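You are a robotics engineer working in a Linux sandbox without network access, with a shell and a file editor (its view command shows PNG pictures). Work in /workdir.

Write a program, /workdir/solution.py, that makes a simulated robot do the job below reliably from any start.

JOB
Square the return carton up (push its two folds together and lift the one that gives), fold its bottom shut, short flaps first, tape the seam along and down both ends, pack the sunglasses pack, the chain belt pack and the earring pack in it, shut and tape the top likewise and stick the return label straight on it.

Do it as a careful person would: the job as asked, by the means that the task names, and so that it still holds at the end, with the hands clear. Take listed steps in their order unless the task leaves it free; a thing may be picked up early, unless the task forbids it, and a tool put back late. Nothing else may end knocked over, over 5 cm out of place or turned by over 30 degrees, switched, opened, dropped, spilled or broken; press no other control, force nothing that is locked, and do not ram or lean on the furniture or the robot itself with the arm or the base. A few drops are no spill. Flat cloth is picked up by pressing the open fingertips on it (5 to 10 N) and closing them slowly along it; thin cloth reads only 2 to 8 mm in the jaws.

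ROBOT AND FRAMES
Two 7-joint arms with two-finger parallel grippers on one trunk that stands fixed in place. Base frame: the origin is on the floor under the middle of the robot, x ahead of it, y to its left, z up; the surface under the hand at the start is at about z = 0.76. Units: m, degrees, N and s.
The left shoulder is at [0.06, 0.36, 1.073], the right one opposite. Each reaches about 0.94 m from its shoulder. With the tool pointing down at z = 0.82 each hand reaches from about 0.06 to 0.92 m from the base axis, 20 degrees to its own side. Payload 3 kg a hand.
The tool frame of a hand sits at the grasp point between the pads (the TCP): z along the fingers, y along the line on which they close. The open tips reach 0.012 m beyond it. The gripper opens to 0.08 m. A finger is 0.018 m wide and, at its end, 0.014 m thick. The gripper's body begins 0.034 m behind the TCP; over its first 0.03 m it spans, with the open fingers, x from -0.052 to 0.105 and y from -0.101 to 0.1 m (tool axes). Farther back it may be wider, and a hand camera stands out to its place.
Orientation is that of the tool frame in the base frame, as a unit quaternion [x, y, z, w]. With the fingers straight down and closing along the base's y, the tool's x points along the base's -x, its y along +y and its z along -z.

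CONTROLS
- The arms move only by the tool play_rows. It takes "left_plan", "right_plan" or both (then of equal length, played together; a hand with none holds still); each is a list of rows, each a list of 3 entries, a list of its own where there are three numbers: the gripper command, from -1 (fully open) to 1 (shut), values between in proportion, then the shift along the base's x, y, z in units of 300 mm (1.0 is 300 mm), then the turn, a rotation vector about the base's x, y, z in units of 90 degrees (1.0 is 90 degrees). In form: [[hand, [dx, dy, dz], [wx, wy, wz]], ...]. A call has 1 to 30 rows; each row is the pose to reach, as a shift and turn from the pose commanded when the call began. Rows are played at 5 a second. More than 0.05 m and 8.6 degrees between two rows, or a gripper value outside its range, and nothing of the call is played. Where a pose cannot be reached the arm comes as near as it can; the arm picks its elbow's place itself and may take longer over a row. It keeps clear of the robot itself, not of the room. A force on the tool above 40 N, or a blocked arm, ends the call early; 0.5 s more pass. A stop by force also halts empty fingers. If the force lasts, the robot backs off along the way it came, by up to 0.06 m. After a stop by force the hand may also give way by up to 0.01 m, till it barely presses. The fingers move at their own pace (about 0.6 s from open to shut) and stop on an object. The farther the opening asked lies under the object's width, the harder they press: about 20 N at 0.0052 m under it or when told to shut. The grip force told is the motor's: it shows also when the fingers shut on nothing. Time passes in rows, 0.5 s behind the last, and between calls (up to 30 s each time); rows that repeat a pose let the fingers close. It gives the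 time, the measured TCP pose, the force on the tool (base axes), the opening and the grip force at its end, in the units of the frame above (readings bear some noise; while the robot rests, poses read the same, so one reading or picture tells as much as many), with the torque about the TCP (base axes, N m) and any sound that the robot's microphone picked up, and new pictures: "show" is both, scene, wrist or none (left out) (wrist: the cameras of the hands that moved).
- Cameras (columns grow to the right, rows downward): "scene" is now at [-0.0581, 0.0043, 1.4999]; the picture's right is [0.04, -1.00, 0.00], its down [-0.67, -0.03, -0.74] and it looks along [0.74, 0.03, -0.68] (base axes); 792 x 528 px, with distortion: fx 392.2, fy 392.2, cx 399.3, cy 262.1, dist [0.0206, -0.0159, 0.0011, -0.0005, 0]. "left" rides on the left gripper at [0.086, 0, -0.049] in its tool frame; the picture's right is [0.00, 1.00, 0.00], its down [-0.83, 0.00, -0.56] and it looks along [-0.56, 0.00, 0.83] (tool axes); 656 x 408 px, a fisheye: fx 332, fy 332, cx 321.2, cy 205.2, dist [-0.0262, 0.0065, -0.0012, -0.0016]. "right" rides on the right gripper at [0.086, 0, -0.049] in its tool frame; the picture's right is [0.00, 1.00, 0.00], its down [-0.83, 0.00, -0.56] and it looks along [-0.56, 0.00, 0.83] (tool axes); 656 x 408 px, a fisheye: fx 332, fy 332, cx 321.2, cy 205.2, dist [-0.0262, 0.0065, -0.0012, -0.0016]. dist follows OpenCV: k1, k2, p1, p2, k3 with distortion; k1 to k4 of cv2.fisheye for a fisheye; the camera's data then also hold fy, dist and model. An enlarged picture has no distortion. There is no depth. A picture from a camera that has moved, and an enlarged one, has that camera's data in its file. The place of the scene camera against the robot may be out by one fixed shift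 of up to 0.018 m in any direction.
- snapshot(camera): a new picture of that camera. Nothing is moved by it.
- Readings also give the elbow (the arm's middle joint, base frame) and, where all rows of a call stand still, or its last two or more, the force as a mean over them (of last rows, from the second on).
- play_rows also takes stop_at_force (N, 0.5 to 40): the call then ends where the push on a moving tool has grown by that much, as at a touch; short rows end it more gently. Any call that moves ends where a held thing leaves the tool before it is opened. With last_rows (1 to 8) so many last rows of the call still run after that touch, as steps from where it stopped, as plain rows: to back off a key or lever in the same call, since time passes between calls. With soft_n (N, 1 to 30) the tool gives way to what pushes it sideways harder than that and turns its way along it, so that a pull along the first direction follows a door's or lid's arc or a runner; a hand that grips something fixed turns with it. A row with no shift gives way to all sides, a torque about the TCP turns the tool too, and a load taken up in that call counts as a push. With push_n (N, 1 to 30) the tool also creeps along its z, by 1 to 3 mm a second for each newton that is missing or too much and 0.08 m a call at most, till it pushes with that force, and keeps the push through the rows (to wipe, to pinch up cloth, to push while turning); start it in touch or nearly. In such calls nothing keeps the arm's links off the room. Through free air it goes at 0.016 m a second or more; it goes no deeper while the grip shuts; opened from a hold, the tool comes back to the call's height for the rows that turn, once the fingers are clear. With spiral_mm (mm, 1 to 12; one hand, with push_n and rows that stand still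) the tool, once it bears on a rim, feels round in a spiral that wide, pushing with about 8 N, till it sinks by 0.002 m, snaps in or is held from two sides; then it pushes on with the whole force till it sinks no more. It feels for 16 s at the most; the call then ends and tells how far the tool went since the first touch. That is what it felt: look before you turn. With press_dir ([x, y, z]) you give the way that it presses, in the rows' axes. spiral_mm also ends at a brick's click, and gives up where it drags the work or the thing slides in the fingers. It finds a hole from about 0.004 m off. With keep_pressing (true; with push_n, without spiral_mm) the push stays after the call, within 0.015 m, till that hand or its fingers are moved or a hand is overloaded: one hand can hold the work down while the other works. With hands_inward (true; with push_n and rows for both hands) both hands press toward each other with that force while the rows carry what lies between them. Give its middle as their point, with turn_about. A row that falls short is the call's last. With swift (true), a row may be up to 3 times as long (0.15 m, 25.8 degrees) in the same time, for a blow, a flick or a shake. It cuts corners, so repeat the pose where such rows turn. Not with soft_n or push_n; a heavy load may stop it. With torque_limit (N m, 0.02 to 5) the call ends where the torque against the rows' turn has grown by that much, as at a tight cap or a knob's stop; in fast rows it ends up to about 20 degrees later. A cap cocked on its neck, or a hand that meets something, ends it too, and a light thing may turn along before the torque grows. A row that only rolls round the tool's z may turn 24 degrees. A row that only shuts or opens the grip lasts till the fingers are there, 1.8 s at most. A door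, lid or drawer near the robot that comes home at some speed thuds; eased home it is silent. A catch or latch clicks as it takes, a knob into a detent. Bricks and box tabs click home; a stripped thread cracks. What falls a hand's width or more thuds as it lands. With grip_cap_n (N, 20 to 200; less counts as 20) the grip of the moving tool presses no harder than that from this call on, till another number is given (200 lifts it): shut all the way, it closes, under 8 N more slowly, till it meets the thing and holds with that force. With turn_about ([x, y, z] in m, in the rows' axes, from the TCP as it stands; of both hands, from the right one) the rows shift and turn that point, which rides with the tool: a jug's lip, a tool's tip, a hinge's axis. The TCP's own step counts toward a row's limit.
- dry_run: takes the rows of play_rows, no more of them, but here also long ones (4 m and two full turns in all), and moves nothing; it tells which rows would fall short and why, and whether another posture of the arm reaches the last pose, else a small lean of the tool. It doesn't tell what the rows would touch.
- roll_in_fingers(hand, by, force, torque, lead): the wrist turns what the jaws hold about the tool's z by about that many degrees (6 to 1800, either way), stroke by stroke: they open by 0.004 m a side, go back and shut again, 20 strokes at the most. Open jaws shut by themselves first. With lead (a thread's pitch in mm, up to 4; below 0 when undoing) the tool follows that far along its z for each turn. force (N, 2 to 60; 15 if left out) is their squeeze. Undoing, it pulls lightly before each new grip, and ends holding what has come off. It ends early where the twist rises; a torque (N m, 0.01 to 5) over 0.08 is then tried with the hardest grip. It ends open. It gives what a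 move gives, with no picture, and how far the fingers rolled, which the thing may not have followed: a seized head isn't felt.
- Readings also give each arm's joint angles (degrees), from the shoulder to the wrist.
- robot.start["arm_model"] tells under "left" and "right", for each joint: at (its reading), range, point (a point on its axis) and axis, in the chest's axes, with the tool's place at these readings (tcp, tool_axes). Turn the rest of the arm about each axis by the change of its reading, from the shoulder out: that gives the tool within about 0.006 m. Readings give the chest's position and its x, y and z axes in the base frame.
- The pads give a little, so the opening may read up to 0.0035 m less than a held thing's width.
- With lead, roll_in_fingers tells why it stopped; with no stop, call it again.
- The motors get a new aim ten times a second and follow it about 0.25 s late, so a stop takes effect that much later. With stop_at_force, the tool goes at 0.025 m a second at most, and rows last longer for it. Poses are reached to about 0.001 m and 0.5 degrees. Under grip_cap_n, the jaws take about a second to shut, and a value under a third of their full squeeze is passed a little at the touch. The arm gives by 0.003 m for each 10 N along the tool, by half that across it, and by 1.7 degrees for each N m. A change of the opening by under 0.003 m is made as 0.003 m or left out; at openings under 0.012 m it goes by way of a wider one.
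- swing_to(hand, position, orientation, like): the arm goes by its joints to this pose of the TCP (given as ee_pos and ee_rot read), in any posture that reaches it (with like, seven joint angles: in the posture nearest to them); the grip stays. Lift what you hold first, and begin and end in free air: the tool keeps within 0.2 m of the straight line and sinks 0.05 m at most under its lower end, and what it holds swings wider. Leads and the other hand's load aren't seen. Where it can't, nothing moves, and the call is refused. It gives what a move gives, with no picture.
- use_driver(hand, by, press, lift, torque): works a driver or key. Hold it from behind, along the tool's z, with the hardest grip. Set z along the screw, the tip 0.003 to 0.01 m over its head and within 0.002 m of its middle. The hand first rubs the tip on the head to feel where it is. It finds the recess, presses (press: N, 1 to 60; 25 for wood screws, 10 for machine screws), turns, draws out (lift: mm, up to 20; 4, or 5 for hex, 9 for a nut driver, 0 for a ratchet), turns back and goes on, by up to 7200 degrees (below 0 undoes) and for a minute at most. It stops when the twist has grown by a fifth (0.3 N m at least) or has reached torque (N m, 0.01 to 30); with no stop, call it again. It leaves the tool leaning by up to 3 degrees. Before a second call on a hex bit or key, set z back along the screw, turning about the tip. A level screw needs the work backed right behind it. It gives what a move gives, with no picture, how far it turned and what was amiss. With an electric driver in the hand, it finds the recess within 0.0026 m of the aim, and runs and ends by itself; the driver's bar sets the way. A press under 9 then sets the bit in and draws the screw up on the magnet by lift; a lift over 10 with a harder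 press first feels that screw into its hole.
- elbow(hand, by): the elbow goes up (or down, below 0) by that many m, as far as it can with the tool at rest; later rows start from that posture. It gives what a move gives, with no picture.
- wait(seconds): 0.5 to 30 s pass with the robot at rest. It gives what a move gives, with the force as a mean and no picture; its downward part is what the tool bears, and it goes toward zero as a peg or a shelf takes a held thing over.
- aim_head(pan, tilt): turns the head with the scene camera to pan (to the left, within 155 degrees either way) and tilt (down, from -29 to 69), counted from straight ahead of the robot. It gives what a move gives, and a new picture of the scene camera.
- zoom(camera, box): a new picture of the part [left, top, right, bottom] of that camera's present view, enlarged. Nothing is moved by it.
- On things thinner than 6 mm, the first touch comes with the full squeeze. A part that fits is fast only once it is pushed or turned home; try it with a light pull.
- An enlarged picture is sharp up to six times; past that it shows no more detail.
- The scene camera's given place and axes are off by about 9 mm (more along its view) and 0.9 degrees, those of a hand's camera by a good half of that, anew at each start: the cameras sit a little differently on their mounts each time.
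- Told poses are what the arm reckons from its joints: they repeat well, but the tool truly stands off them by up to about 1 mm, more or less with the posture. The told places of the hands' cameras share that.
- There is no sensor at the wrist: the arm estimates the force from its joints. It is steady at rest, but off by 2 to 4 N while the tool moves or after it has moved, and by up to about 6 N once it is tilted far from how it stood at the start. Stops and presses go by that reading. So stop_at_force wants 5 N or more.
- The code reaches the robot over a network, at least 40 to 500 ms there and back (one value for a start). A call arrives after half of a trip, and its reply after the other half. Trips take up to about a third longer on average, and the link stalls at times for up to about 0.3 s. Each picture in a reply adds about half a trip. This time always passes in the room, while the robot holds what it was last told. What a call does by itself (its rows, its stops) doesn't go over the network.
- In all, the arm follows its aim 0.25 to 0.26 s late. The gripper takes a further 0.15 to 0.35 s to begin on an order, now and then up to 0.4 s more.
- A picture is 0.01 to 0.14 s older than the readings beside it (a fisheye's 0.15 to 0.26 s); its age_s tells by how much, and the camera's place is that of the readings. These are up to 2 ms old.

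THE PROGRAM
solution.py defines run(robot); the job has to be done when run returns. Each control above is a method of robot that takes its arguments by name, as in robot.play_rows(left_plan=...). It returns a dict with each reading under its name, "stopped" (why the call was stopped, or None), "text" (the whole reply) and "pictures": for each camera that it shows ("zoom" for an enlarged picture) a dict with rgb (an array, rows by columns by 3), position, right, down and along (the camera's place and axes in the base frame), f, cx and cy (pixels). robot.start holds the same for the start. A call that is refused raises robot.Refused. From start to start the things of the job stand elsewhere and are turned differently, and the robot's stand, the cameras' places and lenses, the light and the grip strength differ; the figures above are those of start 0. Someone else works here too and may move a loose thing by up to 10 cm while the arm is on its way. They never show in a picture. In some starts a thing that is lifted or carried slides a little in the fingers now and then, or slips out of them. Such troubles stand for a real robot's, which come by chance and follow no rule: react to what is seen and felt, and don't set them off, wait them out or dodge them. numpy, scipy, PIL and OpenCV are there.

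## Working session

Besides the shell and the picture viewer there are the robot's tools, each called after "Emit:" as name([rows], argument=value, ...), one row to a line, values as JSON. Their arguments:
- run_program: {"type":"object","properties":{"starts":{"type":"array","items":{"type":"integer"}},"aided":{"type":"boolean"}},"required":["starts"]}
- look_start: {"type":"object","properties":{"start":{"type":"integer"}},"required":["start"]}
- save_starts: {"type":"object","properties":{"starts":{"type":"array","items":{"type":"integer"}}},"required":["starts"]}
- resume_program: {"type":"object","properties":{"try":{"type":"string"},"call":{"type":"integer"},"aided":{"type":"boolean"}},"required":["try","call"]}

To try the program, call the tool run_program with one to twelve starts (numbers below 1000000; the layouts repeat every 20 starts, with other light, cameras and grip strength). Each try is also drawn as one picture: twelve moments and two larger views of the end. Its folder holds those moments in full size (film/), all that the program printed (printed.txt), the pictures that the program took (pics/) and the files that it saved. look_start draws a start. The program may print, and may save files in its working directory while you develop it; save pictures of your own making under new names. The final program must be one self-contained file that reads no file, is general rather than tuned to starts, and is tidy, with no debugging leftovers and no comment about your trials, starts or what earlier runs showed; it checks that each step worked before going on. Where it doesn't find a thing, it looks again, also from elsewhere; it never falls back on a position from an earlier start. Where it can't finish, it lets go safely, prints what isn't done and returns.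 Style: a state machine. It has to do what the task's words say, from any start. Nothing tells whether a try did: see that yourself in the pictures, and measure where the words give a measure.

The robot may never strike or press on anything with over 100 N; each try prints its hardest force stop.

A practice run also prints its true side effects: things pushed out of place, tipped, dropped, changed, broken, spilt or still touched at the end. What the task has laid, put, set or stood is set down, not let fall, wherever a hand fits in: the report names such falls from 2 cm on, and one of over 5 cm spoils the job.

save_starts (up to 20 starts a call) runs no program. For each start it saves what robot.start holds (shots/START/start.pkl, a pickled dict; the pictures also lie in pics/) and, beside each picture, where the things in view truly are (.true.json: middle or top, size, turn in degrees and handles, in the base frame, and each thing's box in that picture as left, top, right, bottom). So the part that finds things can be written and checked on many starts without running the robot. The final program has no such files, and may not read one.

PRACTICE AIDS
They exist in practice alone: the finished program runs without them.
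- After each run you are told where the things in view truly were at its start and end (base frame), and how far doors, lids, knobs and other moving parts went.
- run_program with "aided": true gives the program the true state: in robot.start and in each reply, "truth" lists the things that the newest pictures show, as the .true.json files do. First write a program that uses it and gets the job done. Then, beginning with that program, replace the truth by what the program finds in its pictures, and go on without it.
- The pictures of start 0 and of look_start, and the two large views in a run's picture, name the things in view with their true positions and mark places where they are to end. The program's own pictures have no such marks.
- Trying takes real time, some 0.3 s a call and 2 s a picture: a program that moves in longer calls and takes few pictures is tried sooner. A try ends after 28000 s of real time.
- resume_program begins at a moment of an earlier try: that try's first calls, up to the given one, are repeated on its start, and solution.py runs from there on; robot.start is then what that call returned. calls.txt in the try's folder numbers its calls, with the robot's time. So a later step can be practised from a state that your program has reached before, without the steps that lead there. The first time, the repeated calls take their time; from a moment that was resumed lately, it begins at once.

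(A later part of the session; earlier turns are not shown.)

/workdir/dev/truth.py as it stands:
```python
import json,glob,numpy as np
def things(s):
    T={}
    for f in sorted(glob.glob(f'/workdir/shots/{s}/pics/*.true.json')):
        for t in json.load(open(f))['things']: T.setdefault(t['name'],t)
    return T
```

```bash
cd /workdir && cat src/e_view.py src/f_shapes.py; cat dev/truth_eyes.py dev/devrun.py dev/per.py /tmp/c.py
```

```text
def matrix(pose):
    return np.vstack([np.c_[pose.R, pose.p], [0, 0, 0, 1]])


def block(low, high, pose=Pose(0 * Z)):
    """The matrix that takes the cube from -1 to 1 onto a block with these corners in the pose's frame."""
    low, high = np.minimum(low, high), np.maximum(low, high)
    return matrix(pose) @ matrix(Pose((low + high) / 2, np.diag((high - low) / 2)))


class View:
    """One picture, its camera, and the parts of the robot that stand in its way."""

    TONES = np.array([[0.33, 2, 1], [0.33, -2, 1], [0.33, 0, -2]], "f4")

    def __init__(self, picture, camera, arms, error):
        self.camera, self.picture, self.error = camera, picture, error
        self.mount = np.eye(3) if camera == "scene" else arms.pose(camera).R
        self.tones = np.log(cv2.GaussianBlur(picture["rgb"].astype("f4"), (0, 0), 0.7) + 15) @ self.TONES
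        self.table = self.ridges = None
        self.blocks, self.balls = [], []
        for h in SIDES:
            hand, half, chain = arms.pose(h), arms.opening(h) / 2, arms.chains[h]
            self.blocks += [block([-0.024, -0.106, -0.12], [0.024, 0.106, -0.031], hand),
                            *(block([-0.013, s * (half - 0.002), -0.04], [0.013, s * (half + 0.03), 0.014], hand) for s in (1, -1))]
            links = np.c_[chain.balls(arms.joints(h)[None])[0], chain.RADII + 0.006][[1, 2, 3, 4, 5, 6, 7, 8, 9, 10]]
            self.balls += [*links, *(links[1:] + links[:-1]) / 2, *([*hand * point, radius] for point, radius in arms.load[h])]
            if h != camera:
                self.blocks.append(block([-0.056, -0.022, -0.092], [0.117, 0.022, -0.046], hand))

    @property
    def eye(self):
        return self.picture["position"] + self.mount @ self.error[:3]

    def project(self, points, change=0.0):
        """The pixels of points; with a change, as if the camera's error were so much larger."""
        picture, error = self.picture, self.error + change
        sides = np.array([picture["right"], picture["down"], picture["along"]]).T
        c = (points - (picture["position"] + self.mount @ error[:3])) @ (Rot.from_rotvec(self.mount @ error[3:]).as_matrix() @ sides)
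        if self.camera == "scene":
            scale = 1 / np.maximum(c[..., 2], 0.01)
        else:
            radius = np.hypot(c[..., 0], c[..., 1]) + 1e-9
            angle = np.minimum(np.arctan2(radius, c[..., 2]), 1.5)
            scale = angle * np.polyval([*picture["dist"][::-1], 1], angle * angle) / radius
        return picture["f"] * c[..., :2] * scale[..., None] + [picture["cx"], picture["cy"]]

    def scale(self, points):
        """Pixels to the metre at these points."""
        return self.picture["f"] / np.linalg.norm(points - self.eye, axis=-1)

    def across(self, points, tangents):
        along = self.project(points + 0.001 * tangents) - self.project(points)
        return along[:, ::-1] * [1, -1] / (np.linalg.norm(along, axis=1, keepdims=True) + 1e-9)

    def shows(self, points, blocks):
        """Which points lie in the picture, hidden neither by the robot nor by one of the blocks."""
        pixels, size, eye = self.project(points), np.array(self.tones.shape[1::-1]), self.eye
        good = ((pixels > 4) & (pixels < size - 5)).all(1)
        if self.camera != "scene":
            good &= np.linalg.norm(pixels - size / 2, axis=1) < 0.97 * self.picture["f"]
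        rays, balls = points[good] - eye, np.array(self.balls) - [*eye, 0]
        share = np.clip(rays @ balls[:, :3].T / (rays * rays).sum(1, keepdims=True), 0, 1)
        hidden = (np.linalg.norm(share[..., None] * rays[:, None] - balls[:, :3], axis=2) < balls[:, 3]).any(1)
        inverse = np.linalg.inv([*self.blocks, *blocks])
        start, steps = (inverse @ [*eye, 1])[:, None, :3], rays @ inverse[:, :3, :3].transpose(0, 2, 1) + 1e-9
        half = np.maximum(1 - 0.0004 * np.linalg.norm(inverse[:, None, :3, :3], axis=3), 0.1) / np.abs(steps)
        enter, leave = (-start / steps - half).max(2), (-start / steps + half).min(2)
        good[good] = ~hidden & ~((enter < leave) & (enter < 0.999) & (enter > 0)).any(0)
        return good

    def read(self, pixels):
        return cv2.remap(self.tones, pixels.astype("f4").reshape(len(pixels), -1, 2), None, cv2.INTER_LINEAR,
                         borderMode=cv2.BORDER_REPLICATE).reshape(*pixels.shape[:-1], 3)

    def seek(self, pixels, normals, slack):
        """How far across each edge point the likeliest edge of the picture lies, and how sure that is (0 to 1)."""
        reach = min(40, math.ceil(2.5 * slack.max()) + 2)
        offsets = np.arange(-reach, reach + 1.0)
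        lines = pixels[:, None] + offsets[:, None] * normals[:, None]
        profile = np.mean([self.read(lines + k * normals[:, None, ::-1] * [1, -1]) for k in (-3, -1.5, 0, 1.5, 3)], 0)
        slope = np.linalg.norm(profile[:, 2:] - profile[:, :-2], axis=2)
        before, here, after = slope[:, :-2], slope[:, 1:-1], slope[:, 2:]
        places = offsets[2:-2] + np.clip(0.5 * (before - after) / np.minimum(before - 2 * here + after, -1e-6), -0.5, 0.5)
        worth = (here >= np.maximum(before, after)) * here ** 2 / (here ** 2 + 0.13 ** 2) * np.exp(-0.5 * (places / slack[:, None]) ** 2)
        best = np.arange(len(pixels)), worth.argmax(1)
        return places[best], worth[best]

    def ridge(self, slack):
        """For each of eight directions, a map of how near and how strong the edges across it are."""
        if self.ridges is None:
            smooth = cv2.GaussianBlur(self.tones, (0, 0), 1.0)
            gx, gy = (cv2.Sobel(smooth, -1, *d) / 4 for d in ((1, 0), (0, 1)))
            xx, xy, yy = (cv2.blur((a * b).sum(2), (3, 3)) for a, b in ((gx, gx), (gx, gy), (gy, gy)))
            power = [np.maximum((xx - yy) * cos(a) + 2 * xy * sin(a) - 0.4 * (xx + yy), 0) for a in range(0, 360, 45)]
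            self.ridges = [(p / (p + 0.006)).astype("f4") for p in power]
        size = 2 * round(slack) + 1
        return np.array([cv2.blur(cv2.dilate(r, np.ones((size, size))), (size, size)) for r in self.ridges])

    def likeness(self, tones, paint):
        """How well tones fit a paint, which is given by its tones against the table's, and by their spread."""
        return np.exp(-0.5 * (((tones - self.table - PAINTS[paint][0]) / PAINTS[paint][1]) ** 2).sum(-1) ** 1.5 / 4)


class Shape:
    """A thing made of blocks and discs. Its values are x, y and yaw in its base, and then those that its parts depend on."""

    def __init__(self, parts, values, spreads, base=Pose(0 * Z)):
        self.parts, self.base = parts, base
        self.values, self.spreads = np.array(values, float), np.array(spreads, float)
        self.guess = self.values.copy()
        edges, spots = [], []
        for k, (frame, paint, disc) in enumerate(parts(*self.values[3:])):
            half = np.linalg.norm(frame[:3, :3], axis=0)
            if disc:
                edges += [(k, *heading(a) + Z, *heading(a + 90)) for a in np.linspace(0, 360, round(half[0] * 700) + 1)[1:]]
                spots += [(k, paint, *0.85 * heading(a) + Z) for a in range(0, 360, 30) if paint]
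                continue
            for axis, a, b in itertools.product(range(3), (-1, 1), (-1, 1)):
                count = round(2.2 * math.sqrt(half[axis] / 0.005)) * (half[axis] > 0.004)
                edges += [(k, *np.roll([s, a, b], axis), *np.roll(X, axis)) for s in np.linspace(-1, 1, count + 2)[1:-1]]
                if paint and np.delete(half, axis).min() > 0.004:
                    spots += [(k, paint, *np.roll([a, 0.7 * b, s], axis)) for s in (-0.7, 0, 0.7)]
        self.edges, self.paints = np.array(edges), np.array([s[1] for s in spots])
        self.spots = np.array([[s[0], *s[2:]] for s in spots]).reshape(-1, 4)

    @property
    def pose(self):
        return self.base * placed(*self.values[:3], 0)

    def frames(self, change=0.0):
        values = self.values + change
        return matrix(self.base * placed(*values[:3], 0)) @ [part[0] for part in self.parts(*values[3:])]

    def blocks(self):
        discs = [part[2] for part in self.parts(*self.values[3:])]
        return [frame * ([0.75, 0.75, 1, 1] if disc else 1) for frame, disc in zip(self.frames(), discs)]

    def points(self, marks, change=0.0):
        frames = self.frames(change)[marks[:, 0].astype(int)]
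        return (frames[:, :3, :3] @ marks[:, 1:4, None])[..., 0] + frames[:, :3, 3]

    def outline(self):
        """Points on the edges, and the directions of the edges there."""
        points = self.points(self.edges)
        along = self.points(np.c_[self.edges[:, 0], self.edges[:, 1:4] + self.edges[:, 4:]]) - points
        return points, along / np.linalg.norm(along, axis=1, keepdims=True)

    def moved(self, values):
        other = copy.copy(self)
        other.values, other.guess = (np.r_[values, self.values[len(values):]] for _ in range(2))
        return other

    def sought(self, views, blocks, places):
        """The shape at the few likeliest of these places (rows of x, y, yaw), by edges and paints."""
        worth, seen = np.zeros((2, len(places))), np.full((2, len(places)), 30.0)
        for view in views:
            ridges = view.ridge(0.003 * view.scale(self.pose.p))
            for yaw in np.unique(places[:, 2]):
                rows = places[:, 2] == yaw
                middle = self.moved([*places[rows, :2].mean(0), yaw])
                shifts = np.c_[places[rows, :2] - middle.values[:2], np.zeros(rows.sum())] @ self.base.R.T
                (points, tangents), spots = middle.outline(), middle.points(self.spots)
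                for kind, marks in enumerate((points, spots)):
                    chosen = np.flatnonzero(view.shows(marks, [*blocks, *middle.blocks()]))
                    chosen = chosen[np.linspace(0, len(chosen) - 1, min(len(chosen), 90 - 50 * kind)).astype(int)]
                    if not len(chosen):
                        continue
                    pixels = view.project(marks[chosen] + shifts[:, None])
                    u, v = np.clip(pixels + 0.5, 0, np.array(ridges.shape[:0:-1]) - 1).astype(int).transpose(2, 0, 1)
                    if kind:
                        found = np.stack([view.likeness(view.tones[v[:, k], u[:, k]], paint)
                                          for k, paint in enumerate(self.paints[chosen])], 1)
                    else:
                        normals = view.across(points[chosen], tangents[chosen])
                        found = ridges[np.round(np.arctan2(normals[:, 1], normals[:, 0]) * 8 / math.pi).astype(int) % 8, v, u]
                    worth[kind, rows] += found.sum(1)
                    seen[kind, rows] += len(chosen)
        worth, best = (worth / seen).sum(0), []
        for _ in range(3):
            best.append(self.moved(places[worth.argmax()]))
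            worth[(np.abs(places - best[-1].values[:3]) < (0.014, 0.014, 14)).all(1)] = -1
        return best


def fit(shapes, views, blocks, slacks, calibrate=False):
    """Moves shapes, and with calibrate the cameras too, till their edges lie on those in the pictures.
    Gives how sure the edges are on the whole, and how far each value may still be off."""
    cameras = {view.camera: view.error for view in views if calibrate}
    unknowns = [*((s.values, s.guess, s.spreads) for s in shapes), *((e, 0 * e, MOUNTS[c]) for c, e in cameras.items())]
    ends = np.cumsum([0] + [len(u[0]) for u in unknowns])
    spreads = np.concatenate([u[2] for u in unknowns])
    for slack in slacks:
        normal, pull = np.eye(ends[-1]), np.concatenate([(guess - values) / spread for values, guess, spread in unknowns])
        solid, sureness = [*blocks, *(b for shape in shapes for b in shape.blocks())], []
        for k, shape in enumerate(shapes):
            points, tangents = shape.outline()
            nudged = np.array([shape.points(shape.edges, 0.01 * change) for change in np.diag(shape.spreads)])
            for view in views:
                good = view.shows(points, solid)
                if good.sum() < 4:
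                    continue
                pixels, normals, scale = view.project(points[good]), view.across(points[good], tangents[good]), view.scale(points[good])
                offsets, worth = view.seek(pixels, normals, np.hypot(0.7, slack * scale))
                J = np.zeros((ends[-1], good.sum()))
                J[ends[k]:ends[k + 1]] = 100 * ((view.project(nudged[:, good]) - pixels) * normals).sum(2)
                if calibrate:
                    first = ends[len(shapes) + list(cameras).index(view.camera)]
                    J[first:first + 6] = [100 * ((view.project(points[good], 0.01 * change) - pixels) * normals).sum(1)
                                          for change in np.diag(MOUNTS[view.camera])]
                weights = worth / (1 + (0.0015 * scale) ** 2 + (0.5 * slack * scale) ** 2)
                normal += (J * weights) @ J.T
                pull += J @ (weights * offsets)
                sureness += list(worth)
        step = spreads * np.linalg.solve(normal, pull)
        for (values, _, _), first, last in zip(unknowns, ends, ends[1:]):
            values += step[first:last]
    return sum(sureness) / (len(sureness) + 10), spreads * np.sqrt(np.diag(np.linalg.inv(normal)))


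# Paints: brightness, redness and yellowness against the table's, and how widely each varies.
PAINTS = {"card": ((0, 0, 0), (1, 1, 1))}
MOUNTS = {"scene": np.array([0.015] * 3 + [0.016] * 3), **dict.fromkeys(SIDES, np.array([0.005] * 3 + [0.009] * 3))}


def flat_parts():
    parts = []
    for start, end, low, high, short in ((-0.19, -0.03, 0.0052, 0.0108, 1), (-0.03, 0.19, 0.011, 0.011, 0),
                                         (-0.19, 0.03, 0.00175, 0.00175, 0), (0.03, 0.19, 0.0022, 0.0078, 1)):
        sheet = Pose([(start + end) / 2, 0, (low + high) / 2], turn(Y, -math.degrees((high - low) / (end - start))))
        half, crease = (end - start) / 2, WALL / 2 - CARD * short
        parts.append((block([-half, -crease, -CARD / 2], [half, crease, CARD / 2], sheet), "card", False))
        parts += [(block([SLOT - half, s * crease, -CARD / 2], [half - SLOT, s * (crease + FLAP), CARD / 2], sheet), "card", False)
                  for s in (1, -1)]
    return parts


def carton_parts(rim, skew, *angles):
    """Walls and upper flaps; skew shifts the long walls against each other, and the angles go by the order of OUTS."""
    parts, shear = [], matrix(Pose(0 * Z, np.eye(3) + np.outer(X, Y) * sin(skew)))
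    for out, angle in zip(OUTS, angles):
        flap = Flap(out, rim)
        half, wall, leaf = flap.span / 2, Pose(flap.hinge, axes(Z, out)), Pose(flap.hinge, axes(flap.radial(angle), flap.normal(angle)))
        parts += [block([-CARD / 2, -half - CARD / 2, -rim + CARD * 2 * (not flap.long)], [CARD / 2, half + CARD / 2, 0], wall),
                  block([-CARD / 2, SLOT - half, 0], [CARD / 2, half - SLOT, FLAP], leaf)]
    return [(shear @ part, "card", False) for part in parts]


def pack_parts(name, size):
    return [(block(np.multiply(size, [-0.5, -0.5, 0]), np.multiply(size, [0.5, 0.5, 1])), name, False)]


def label_parts():
    return [(block([-LABEL[0] / 2, -LABEL[1] / 2, -0.0002], [LABEL[0] / 2, LABEL[1] / 2, 0]), "paper", False),
            (block([-0.026, -0.06, -FEEDER], [0.085, 0.06, -0.0008]), "feeder", False)]


def gun_parts():
    def disc(x, y, radius, top):
        return block([x - radius, y - radius, -0.024], [x + radius, y + radius, top])

    return [(block([-0.153, -0.028, -0.016], [-0.028, -0.007, 0.016]), "handle", False), (disc(0.036, 0.008, 0.054, 0.025), "tape", True),
            (disc(0.036, 0.008, 0.037, 0.026), None, True), (disc(*ROLLER[:2], 0.012, 0.027), None, True)]


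class Eyes:
    def __init__(self, arms):
        self.arms, self.T, self.at = arms, {}, {}
    def merge(self, r):
        new = {t['name'].replace('return carton ', ''): t for t in r.get('truth') or []}
        self.T.update(new); return new
    def blob_gun(self):
        pic = self.arms.call('snapshot', camera='right')['pictures']['right']; f = self.at['flat carton'].p
        x, y = np.meshgrid(np.arange(-0.15, 0.22, 0.002) + f[0], np.arange(-0.47, -0.2, 0.002) + f[1])
        P = np.stack([x, y, 0 * x + TABLE + 0.038], -1)
        c = (P - pic['position']) @ np.array([pic['right'], pic['down'], pic['along']]).T
        r = np.hypot(c[..., 0], c[..., 1]) + 1e-9; t = np.arctan2(r, c[..., 2]); t = t * (1 + pic['dist'][0] * t * t) / r
        im = cv2.remap(pic['rgb'], (pic['cx'] + pic['f'] * c[..., 0] * t).astype('f'), (pic['cy'] + pic['f'] * c[..., 1] * t).astype('f'), cv2.INTER_LINEAR).astype(int)
        n, lab, st, _ = cv2.connectedComponentsWithStats(((im[..., 2] > im[..., 0] * 1.08) & (im[..., 2] > 45)).astype('u1'))
        H = max((P[lab == k] for k in range(1, n) if st[k, 4] > 200), key=lambda p: np.ptp(p[:, 0]) - np.ptp(p[:, 1]))
        d = np.linalg.eigh(np.cov(H.T))[1][:, -1]; yaw = wrap(azimuth(d), 180)
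        return dict(centre=placed(*H.mean(0)[:2], yaw) * [0.09, 0.0175, 0], yaw=yaw, tilt=0)
    def look(self, name):
        key = {'flat carton': 'return carton', 'carton': 'return carton', 'gun': 'blue tape gun', 'label': 'return label'}.get(name, name + ' pack')
        was = self.at.get(name); new = {}; A = self.arms
        if was is None or not RECORD: new.update(self.merge(A.call('snapshot', camera='scene')))
        else:
            pic = A.robot.start0['scene']; half = 0.24 if 'carton' in name else 0.18
            c = np.array([pic['right'], pic['down'], pic['along']]) @ (was.p + Z * (0.1 if name == 'carton' else 0.02) - pic['position'])
            u, v = pic['cx'] + pic['f'] * c[0] / c[2], pic['cy'] + pic['f'] * c[1] / c[2]; s = half / c[2] * pic['f']
            new.update(self.merge(A.call('zoom', camera='scene', box=[int(max(0, u - s)), int(max(0, v - s * .8)), int(min(792, u + s)), int(min(528, v + s * .8))])))
        if key not in new or (RECORD and was is not None):
            for c in SIDES: new.update(self.merge(A.call('snapshot', camera=c)))
            pickle.dump(dict(name=name, n=A.robot.n, was=was and (was.p, was.R), truth=new, state=STATE[0], end=JOB.end, last={k: v for k, v in A.last.items() if k not in ('pictures', 'text', 'truth')}), open(f'look_{A.robot.n:03d}.pkl', 'wb'))
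        if key not in new:
            print('    not seen', name)
            if name == 'gun' and key not in self.T: self.T[key] = self.blob_gun()
            if key not in self.T: return False
        T = self.T; c = T[key]; extra = ''
        if name == 'flat carton': b = placed(*(np.array(c['centre']) + 0.08 * heading(c['yaw']))[:2], c['yaw'])
        elif name == 'carton':
            n = heading(c['yaw'] + 90); s = 1 if n[:2] @ (was.p - c['centre'])[:2] > 0 else -1
            ws = [np.array(T[k]['centre']) for k in ('back wall', 'left wall', 'right wall') if k in new]
            if ws: s = 1 if n[:2] @ (ws[0] - c['centre'])[:2] > 0 else -1
            P = np.array(c['centre']) + 0.08175 * heading(c['yaw'] + s * T['left wall']['now'])
            b = placed(P[0], P[1], was.yaw + wrap(c['yaw'] - was.yaw, 180)); extra = f"z {c['centre'][2]} " + short(T)
            if key not in new: b = was
        elif name == 'gun': b = placed(*c['centre'][:2], c['yaw'], TABLE + GUN_HEIGHT)
        else: b = placed(*c['centre'][:2], c['yaw'] + 90, TABLE + FEEDER * (name == 'label'))
        print('    see', name, np.round(b.p[:2], 3), round(b.yaw), 'tilt', c['tilt'], *(() if was is None else ('off', np.round((b.p - was.p)[:2] * 1000), round(wrap(b.yaw - was.yaw), 1))), extra)
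        self.at[name] = b
        return True
    def flaps(self):
        out = {}
        for k, t in self.T.items():
            if k.endswith('top flap'):
                v = self.at['carton'].inv() * t['pivot']
                out[('left' if v[0] > 0 else 'right') if abs(v[0]) > abs(v[1]) else ('near' if v[1] > 0 else 'far')] = t['now']
        return out


import pickle, time as _time, traceback
_T0 = _time.time()
_LOG = open('log.txt', 'w', buffering=1); _print = print; _JOINTS = open('joints.txt', 'w', buffering=1)
def print(*a, **k):
    k.pop('file', None); _print(*a, file=_LOG, **k)
def DBG(tag):
    r = JOB.arms.last
    f = lambda v, n=1: '[' + ' '.join(f'{a:.{n}f}' for a in v) + ']'
    print(f"  {tag} t={r['time']}", *(f"| {h[0]} F{f(r[h+'_ft_force'])} o{r[h+'_opening']*1000:.1f}/{r[h+'_gripper_force']:.0f}" for h in SIDES), *JOB.arms.heard)
    JOB.arms.heard.clear()
    if SEE == 'all' or tag in SEE: see(tag)
    if tag in HOOK: HOOK[tag]()
SEE = (); RECORD = True; STATE = ['']
def short(T):
    d = {k.replace(' flap','').replace('bottom','b').replace('top','t').replace(' wall','W').replace('left','L').replace('right','R').replace('front','F').replace('back','B').replace(' ',''): t['now'] for k, t in T.items() if 'now' in t}
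    return ' '.join(f'{k}={d[k]:.0f}' for k in sorted(d) if abs(d[k]) > 2.5 and k not in ('BW', 'RW'))
def see(tag, half=0.24, at=None):
    A = JOB.arms; pic = A.robot.start0['scene']
    P = (JOB.box * [0, 0, JOB.top - 0.02] if 'carton' in JOB.at else JOB.at['flat carton'].p) if at is None else at
    c = np.array([pic['right'], pic['down'], pic['along']]) @ (P - pic['position'])
    u, v = pic['cx'] + pic['f'] * c[0] / c[2], pic['cy'] + pic['f'] * c[1] / c[2]; s = half / c[2] * pic['f']
    r = A.robot.zoom(camera='scene', box=[int(max(0, u - s)), int(max(0, v - s * .66)), int(min(792, u + s)), int(min(528, v + s * .66))])
    import PIL.Image; PIL.Image.fromarray(r['pictures']['zoom']['rgb']).save(f'see_{A.robot.n:03d}_{tag}.png')
    T = {t['name'].replace('return carton ', ''): t for t in r.get('truth') or []}
    out = ''
    if 'return carton' in T and 'carton' in JOB.at:
        c = T['return carton']; out += f"front {np.round((JOB.box.inv() * c['centre']) * 1000)} yaw {wrap(c['yaw'] - JOB.box.yaw, 180):.0f} tilt {c['tilt']} " + short(T)
    if 'blue tape gun' in T and A.load['right']:
        g = T['blue tape gun']; G = A.pose('right') * GUN_GRIP.inv()
        out += f" gun off {np.round(G.inv() * g['centre'] * 1000)} yaw {g['yaw']} vs {G.yaw:.0f}"
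    if STATE[0] == 'label': out = str({k: v for k, v in T.get('return label', {}).items() if k not in ('name', 'box')})
    print('     ', out)
def look_pose(cam, target, up):
    a = unit(np.array(target) - np.array(cam)); d = -np.array(up, float); d = unit(d - a * (d @ a))
    R = np.stack([np.cross(d, a), d, a], 1) @ np.array([[0, 1, 0], [-0.827, 0, -0.5622], [-0.5622, 0, 0.827]])
    return Pose(np.array(cam) - R @ np.array([0.086, 0, -0.049]), R)
def handlook(h, cam, target, tag):
    A = JOB.arms; A.bring(**{h: [[look_pose(cam, target, u)] for u in (Z, -Z)]})
    r = A.robot.zoom(camera=h, box=[148, 84, 508, 324])
    import PIL.Image; PIL.Image.fromarray(r['pictures']['zoom']['rgb']).save(f'see_{A.robot.n:03d}_{tag}.png')
HOOK = {}
class Counted:
    def __init__(self, robot, n): self.r, self.n, self.start, self.Refused = robot, n, robot.start, robot.Refused
    def __getattr__(self, k):
        def f(**kw):
            self.n += 1
            try: r = getattr(self.r, k)(**kw)
            except self.Refused as e: self.n -= 1; print('   refused', k, str(e)[:80]); raise
            _print(self.n, k, r.get('time'), *(r.get(h + '_joint angles') for h in SIDES), file=_JOINTS)
            ex = [l for l in r['text'].split('\n') if l and not l.startswith(('time', 'left_', 'right_', 'chest', 'head', 'left joints', 'right joints', 'stops so', 'stopped in', 'heard', 'picture'))]
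            if ex and k in ('play_rows', 'swing_to'): print('   !', self.n, k, ' '.join(ex)[:200])
            return r
        return f
_plan = Arms.bring
def _bring(self, **ways):
    ease = self.plan(**ways)[0]
    if ease < 10: print('   low ease', list(ways), round(ease))
    return _plan(self, **ways)
def dump(job, state, n):
    d = {k: v for k, v in job.__dict__.items() if k not in ('arms', 'eyes')}
    a = {k: job.arms.__dict__[k] for k in ('aim', 'load', 'blocks')}
    e = {k: v for k, v in job.eyes.__dict__.items() if k not in ('arms',)}
    class P(pickle.Pickler):
        def persistent_id(self, o): return (type(o).__name__, o.__dict__) if type(o).__module__ == Pose.__module__ and not isinstance(o, type) and hasattr(o, '__dict__') and not callable(o) else None
    with open(f'state_{n}.pkl', 'wb') as f: P(f).dump((state, d, a, e, job.arms.robot.start0))
def undump(path):
    class U(pickle.Unpickler):
        def persistent_load(self, pid):
            o = object.__new__(globals()[pid[0]]); o.__dict__.update(pid[1]); return o
    return U(open(path, 'rb')).load()
def run(robot):
    global JOB
    state, n = 'survey', 0
    if RESUME:
        state, d, a, e, start0 = undump(RESUME); n = int(RESUME.split('_')[-1][:-4])
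    else:
        start0 = {k: robot.start[k] for k in ('arm_model', 'chest position')}
    if 'scene' not in start0: start0['scene'] = {k: v for k, v in (robot.start if not RESUME else robot.snapshot(camera='scene'))['pictures']['scene'].items() if k != 'rgb'}; n += bool(RESUME)
    R = Counted(robot, n); R.start0 = start0; R.start = {**robot.start, **start0}
    job = JOB = Job(R)
    if RESUME:
        job.__dict__.update(d); job.arms.__dict__.update(a); job.eyes.__dict__.update(e); job.at = job.eyes.at
    state = START or state
    while state:
        print(f"== {state} call {R.n} t={job.arms.last['time']} rt={_time.time()-_T0:.0f}")
        if state == STOP and R.n > n + 1: dump(job, state, R.n); break
        dump(job, state, R.n); STATE[0] = state
        try: state = getattr(job, state)()
        except Exception:
            traceback.print_exc(limit=-3, file=_LOG); _print('FAILED in', state, job.end, repr(__import__('sys').exc_info()[1])[:150]); DBG('failed'); break
import sys,pickle,os,time,glob,json,PIL.Image
exec(''.join(open('/workdir/src/'+f).read() for f in sorted(os.listdir('/workdir/src')) if f[0] in 'abcdefg'))
np.set_printoptions(linewidth=200,suppress=True,precision=2)
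class Rb:
    def __init__(s,start): s.start=start
def arms_of(model,last): return Arms(Rb({**model,**last}))
def true_pose(T,name):
    if name=='flat carton': c=T['return carton']; return [*(np.array(c['centre'])+0.08*heading(c['yaw']))[:2],c['yaw']]
    if name=='gun': c=T['blue tape gun']; return [*c['centre'][:2],c['yaw']]
    c=T['return label' if name=='label' else name+' pack']; return [*c['centre'][:2],wrap(c['yaw']+90,180)]
def draw(view,shapes,P=None,half=0.25,size=500,blocks=()):
    im=view.picture['rgb']; solid=[*blocks,*(b for s in shapes for b in s.blocks())]
    P=shapes[0].pose.p if P is None else P; c=view.project(P); k=size/(2*half*view.scale(P))
    M=np.array([[k,0,size/2-k*c[0]],[0,k,size*.4-k*c[1]]]); out=cv2.warpAffine(im,M,(size,int(size*.8)),flags=cv2.INTER_CUBIC)
    for s in shapes:
        p,t=s.outline(); g=view.shows(p,solid)
        for u in view.project(p[g]): cv2.circle(out,tuple(int(a*16) for a in M@[*u,1]),16,(0,0,255),-1,cv2.LINE_AA,4)
    return out
def sheet(ims,cols,path='/tmp/m.png'):
    ims=ims+[0*ims[0]]*(-len(ims)%cols); PIL.Image.fromarray(np.vstack([np.hstack(ims[i:i+cols]) for i in range(0,len(ims),cols)])).save(path)
import sys; sys.path.insert(0,'/workdir/dev')
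from per import *
cal={}
for n in (13,9,17,0,3,4):
    out,T,model=pickle.load(open(f'/workdir/runs/056_start{n}/survey.pkl','rb')); err={c:np.zeros(6) for c in MOUNTS}; views=[]
    for pics,last in out:
        A=arms_of(model,last); views+=[View(pics[c],c,A,err[c]) for c in err if c in pics]
    S={'flat carton':(flat_parts,0),'gun':(gun_parts,GUN_HEIGHT),'label':(label_parts,FEEDER),**{k:((lambda k=k:pack_parts(k,PACKS[k])),0) for k in PACKS}}
    shapes={k:Shape(p,true_pose(T,k),(.02,.02,10),Pose(Z*(TABLE+z))) for k,(p,z) in S.items()}
    t=time.time(); hands=[v for v in views if v.camera!='scene']; sc=[v for v in views if v.camera=='scene'][0]
    r=fit(list(shapes.values()),hands,[],(.008,.006,.004,.003,.002,.002),True)
    P,Tn=map(np.concatenate,zip(*(s.outline() for s in shapes.values()))); g=sc.shows(P,[b for s in shapes.values() for b in s.blocks()])
    nr=sc.across(P[g],Tn[g]); b=np.round(np.arctan2(nr[:,1],nr[:,0])*8/math.pi).astype(int)%8; R=sc.ridge(2); best=[]
    for a,c in itertools.product(np.arange(-.07,.071,.004),repeat=2):
        ch=np.r_[a*sc.picture['right']+c*sc.picture['down'],0,0,0]; u,v=np.clip(sc.project(P[g],ch),0,np.array(R.shape[:0:-1])-1).astype(int).T; best.append((R[b,v,u].mean(),ch))
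    sc.error+=max(best,key=lambda b:b[0])[1]
    fit(list(shapes.values()),views,[],(.006,.004,.003,.002),True)
    r=fit(list(shapes.values()),views,[],(.0015,.001,.001,.001),True)
    print(n,f'{time.time()-t:.1f}s sure {r[0]:.2f}',*(f'{c[0]} {e[:3]*1000} {np.degrees(e[3:])}' for c,e in err.items()))
    print('    ',*(f'{k[:4]} {((s.values-s.guess)*[1000,1000,1]).round(1)}' for k,s in shapes.items()))
    cal[n]=(err,{k:s.values for k,s in shapes.items()})
    if n==9: sheet([draw(views[i],list(shapes.values()),shapes[k].pose.p,h) for i,k,h in ((0,'flat carton',.22),(5,'flat carton',.22),(0,'label',.15),(3,'sunglasses',.16),(0,'gun',.17),(6,'gun',.15))],3)
print(r[1][-18:].reshape(3,6)*[1000,1000,1000,57,57,57])
pickle.dump(cal,open('/workdir/dev/cal.pkl','wb'))
```

```bash
cd /workdir; cat dev/fake.py dev/ex.py; ls runs/053_start13 | head -30; ls runs/053_start13/pics | head -20; nproc; free -g
```

```text
"""kinematic dry run of the whole job on a layout"""
import sys,pickle,os,time
sys.path.insert(0,'/workdir/dev')
from truth import things
os.chdir('/tmp')
src=''.join(open('/workdir/'+f).read() for f in ('src/a_geom.py','src/b_chain.py','src/c_arms.py','src/d_ways.py','src/h_job.py'))
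exec(src)
LOWS=[]
def DBG(tag):
    R=CUR[0]
    if R.low[0]<int(os.environ.get('LOW',12)): LOWS.append(f'{tag} {R.low[0]:.0f}{R.low[1]}')
    R.low=(99,'')
CUR=[None]
class Fake:
    class Refused(Exception): pass
    def __init__(s,n):
        s.start=pickle.load(open(f'/workdir/shots/{n}/start.pkl','rb')); s.r=dict(s.start); s.r['text']=''
        s.C={h:Chain(s.start['arm_model'][h],np.array([0,0,1.073])) for h in SIDES}
        s.q={h:np.radians(s.start[h+'_joint angles']) for h in SIDES}; s.t=0; s.low=(99,''); s.n=0; s.cmd={}
        s.out()
        for h in SIDES: s.cmd[h]=s.pose(h)
        s.start={**s.start,**s.r}; CUR[0]=s
    def pose(s,h):
        p,R=s.C[h].forward(s.q[h][None])[:2]; return Pose(p[0],R[0])
    def out(s):
        s.r=dict(s.r); s.n+=1
        for h in SIDES:
            P=s.pose(h); s.r[h+'_ee_pos']=P.p; s.r[h+'_ee_rot']=Rot.from_matrix(P.R).as_quat(); s.r[h+'_joint angles']=np.degrees(s.q[h])
        s.r['time']=s.t
        return s.r
    def check(s):
        for h in SIDES:
            c=s.C[h].comfort(s.q[h][None])[0]; s.low=min(s.low,(c.min(),h[0]+'J64stb'[c.argmin()]))
        b=[s.C[h].balls(s.q[h][None]) for h in SIDES]
        s.low=min(s.low,(500*s.C['left'].room(*b,slice(2,None),slice(2,None))[0]-5,'arms'))
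    def play_rows(s,left_plan=None,right_plan=None,**k):
        plans={h:p for h,p in zip(SIDES,(left_plan,right_plan)) if p}; c0=dict(s.cmd)
        for i in range(len(next(iter(plans.values())))):
            for h,p in plans.items():
                s.cmd[h]=Pose(c0[h].p+0.3*np.array(p[i][1]),Rot.from_rotvec(np.array(p[i][2])*math.pi/2).as_matrix()@c0[h].R)
                s.q[h]=s.C[h].solve(s.q[h][None],s.cmd[h],3)[0][0]
            s.check(); s.t+=0.2
        s.t+=0.9
        return s.out()
    def swing_to(s,hand,position,orientation,like):
        s.t+=1.5+np.abs(np.radians(like)-s.q[hand]).max()/0.9
        s.q[hand]=np.radians(like); s.cmd[hand]=s.pose(hand); return s.out()
class Eyes:
    def __init__(s,arms): s.T=things(N); s.at={}
    def flaps(s): return dict(left=-48,right=-48,near=-36,far=-36)
    def look(s,name):
        if name in s.at: return True
        if name=='flat carton': c=s.T['return carton']; b=placed(*(np.array(c['centre'])+0.08*heading(c['yaw']))[:2],c['yaw'])
        elif name=='gun': g=s.T.get('blue tape gun') or dict(centre=s.at['flat carton'].p+[0.06,-0.31,0],yaw=12); b=placed(*g['centre'][:2],g['yaw'],TABLE+GUN_HEIGHT)
        elif name=='label': p=s.T['return label']; b=placed(*p['centre'][:2],p['yaw']+90,TABLE+FEEDER)
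        else: p=s.T[name+' pack']; b=placed(*p['centre'][:2],p['yaw']+90)
        s.at[name]=b; return True
_route=Arms.route
def one(n):
    global N; N=n; R=Fake(n); job=Job(R); state='survey'; o=[]; import builtins,io,contextlib
    misses=[]
    def route(self,h,posture):
        r=_route(self,h,posture); misses.append(r[0]); return r
    Arms.route=route
    buf=io.StringIO(); t0=time.time()
    with contextlib.redirect_stdout(buf):
      while state:
        R.low=(99,''); s0=state; misses.clear(); LOWS.clear()
        try: state=getattr(job,state)()
        except Trouble as e: import traceback; o.append(f'{s0} FAIL {e} '+'>'.join(f'{f.name}:{f.lineno}' for f in traceback.extract_tb(e.__traceback__))); break
        DBG('end')
        if LOWS or min(misses,default=0)<-0.01: o.append(f'{s0}.{job.end[0]} '+','.join(LOWS)+(f' m{min(misses)*100:.0f}' if min(misses,default=0)<-0.01 else ''))
        LOWS.clear()
    if os.environ.get('SAY'): o.append('say '+' '.join(l.replace('pack','').replace('sunglasses','S').replace('chain belt','C').replace('earring','E').strip() for l in buf.getvalue().splitlines() if 'room' not in l).replace('  ',' '))
    if os.environ.get('ONLY'): o=[k for k in o if 'FAIL' in k or k.startswith(tuple(os.environ['ONLY'].split()))]
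    return f'{n:2d} t={R.t:.0f} n={R.n} cpu={time.time()-t0:.0f} '+' | '.join(o)
if __name__=='__main__':
    import multiprocessing as mp
    with mp.Pool(2) as p:
        for l in p.imap(one,[int(a) for a in sys.argv[1:]] or range(20)): print(l,flush=True)
RECORD = False
def exp(self):
    A = self.arms; self.survey(); f = self.at['flat carton'].p; out = []; truth = dict(self.eyes.T)
    def take(scene):
        pics = {}
        for c in SIDES:
            r = A.call('snapshot', camera=c); pics[c] = r['pictures'][c]; truth.update(self.eyes.merge(r))
        if scene:
            pics['full'] = A.call('snapshot', camera='scene')['pictures']['scene']; pic = A.robot.start0['scene']
            c = np.array([pic['right'], pic['down'], pic['along']]) @ (f - pic['position']); u, v = pic['cx'] + pic['f'] * c[0] / c[2], pic['cy'] + pic['f'] * c[1] / c[2]; s = 0.55 / c[2] * pic['f']
            r = A.call('zoom', camera='scene', box=[int(max(0, u - s)), int(max(0, v - s * .5)), int(min(792, u + s)), int(min(528, v + s * .5))]); pics['scene'] = r['pictures']['zoom']; truth.update(self.eyes.merge(r))
        out.append((pics, {k: v for k, v in A.last.items() if k not in ('pictures', 'text', 'truth')}))
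    take(True)
    for side in (-65, 65):
        ways = {}
        for h, off in zip(SIDES, (0.16, -0.12)):
            target = f + Y * off; a = azimuth(A.chains[h].shoulder - target) + side
            ways[h] = [[look_pose(target + 0.2 * heading(a) + 0.34 * Z, target, heading(a))]]
        A.bring(**ways); take(False)
    pickle.dump((out, truth, {k: A.robot.start[k] for k in ('arm_model', 'chest position')}), open('survey.pkl', 'wb'))
Job.exp = exp
calls.txt
film
film.png
joints.txt
log.txt
look_006.pkl
look_020.pkl
look_027.pkl
look_041.pkl
look_051.pkl
look_058.pkl
look_064.pkl
look_072.pkl
look_095.pkl
look_101.pkl
look_109.pkl
look_114.pkl
look_123.pkl
look_131.pkl
look_151.pkl
look_159.pkl
look_166.pkl
look_174.pkl
look_182.pkl
look_191.pkl
look_199.pkl
look_219.pkl
look_228.pkl
look_235.pkl
look_241.pkl
000_left.json
000_left.png
000_right.json
000_right.png
000_scene.json
000_scene.png
003_scene.json
003_scene.png
004_scene.json
004_scene.png
005_left.json
005_left.png
006_right.json
006_right.png
007_right.json
007_right.png
008_scene.json
008_scene.png
009_scene.json
009_scene.png
2
               total        used        free      shared  buff/cache   available
Mem:               3           0           3           0           0           3
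Swap:              0           0           0
```

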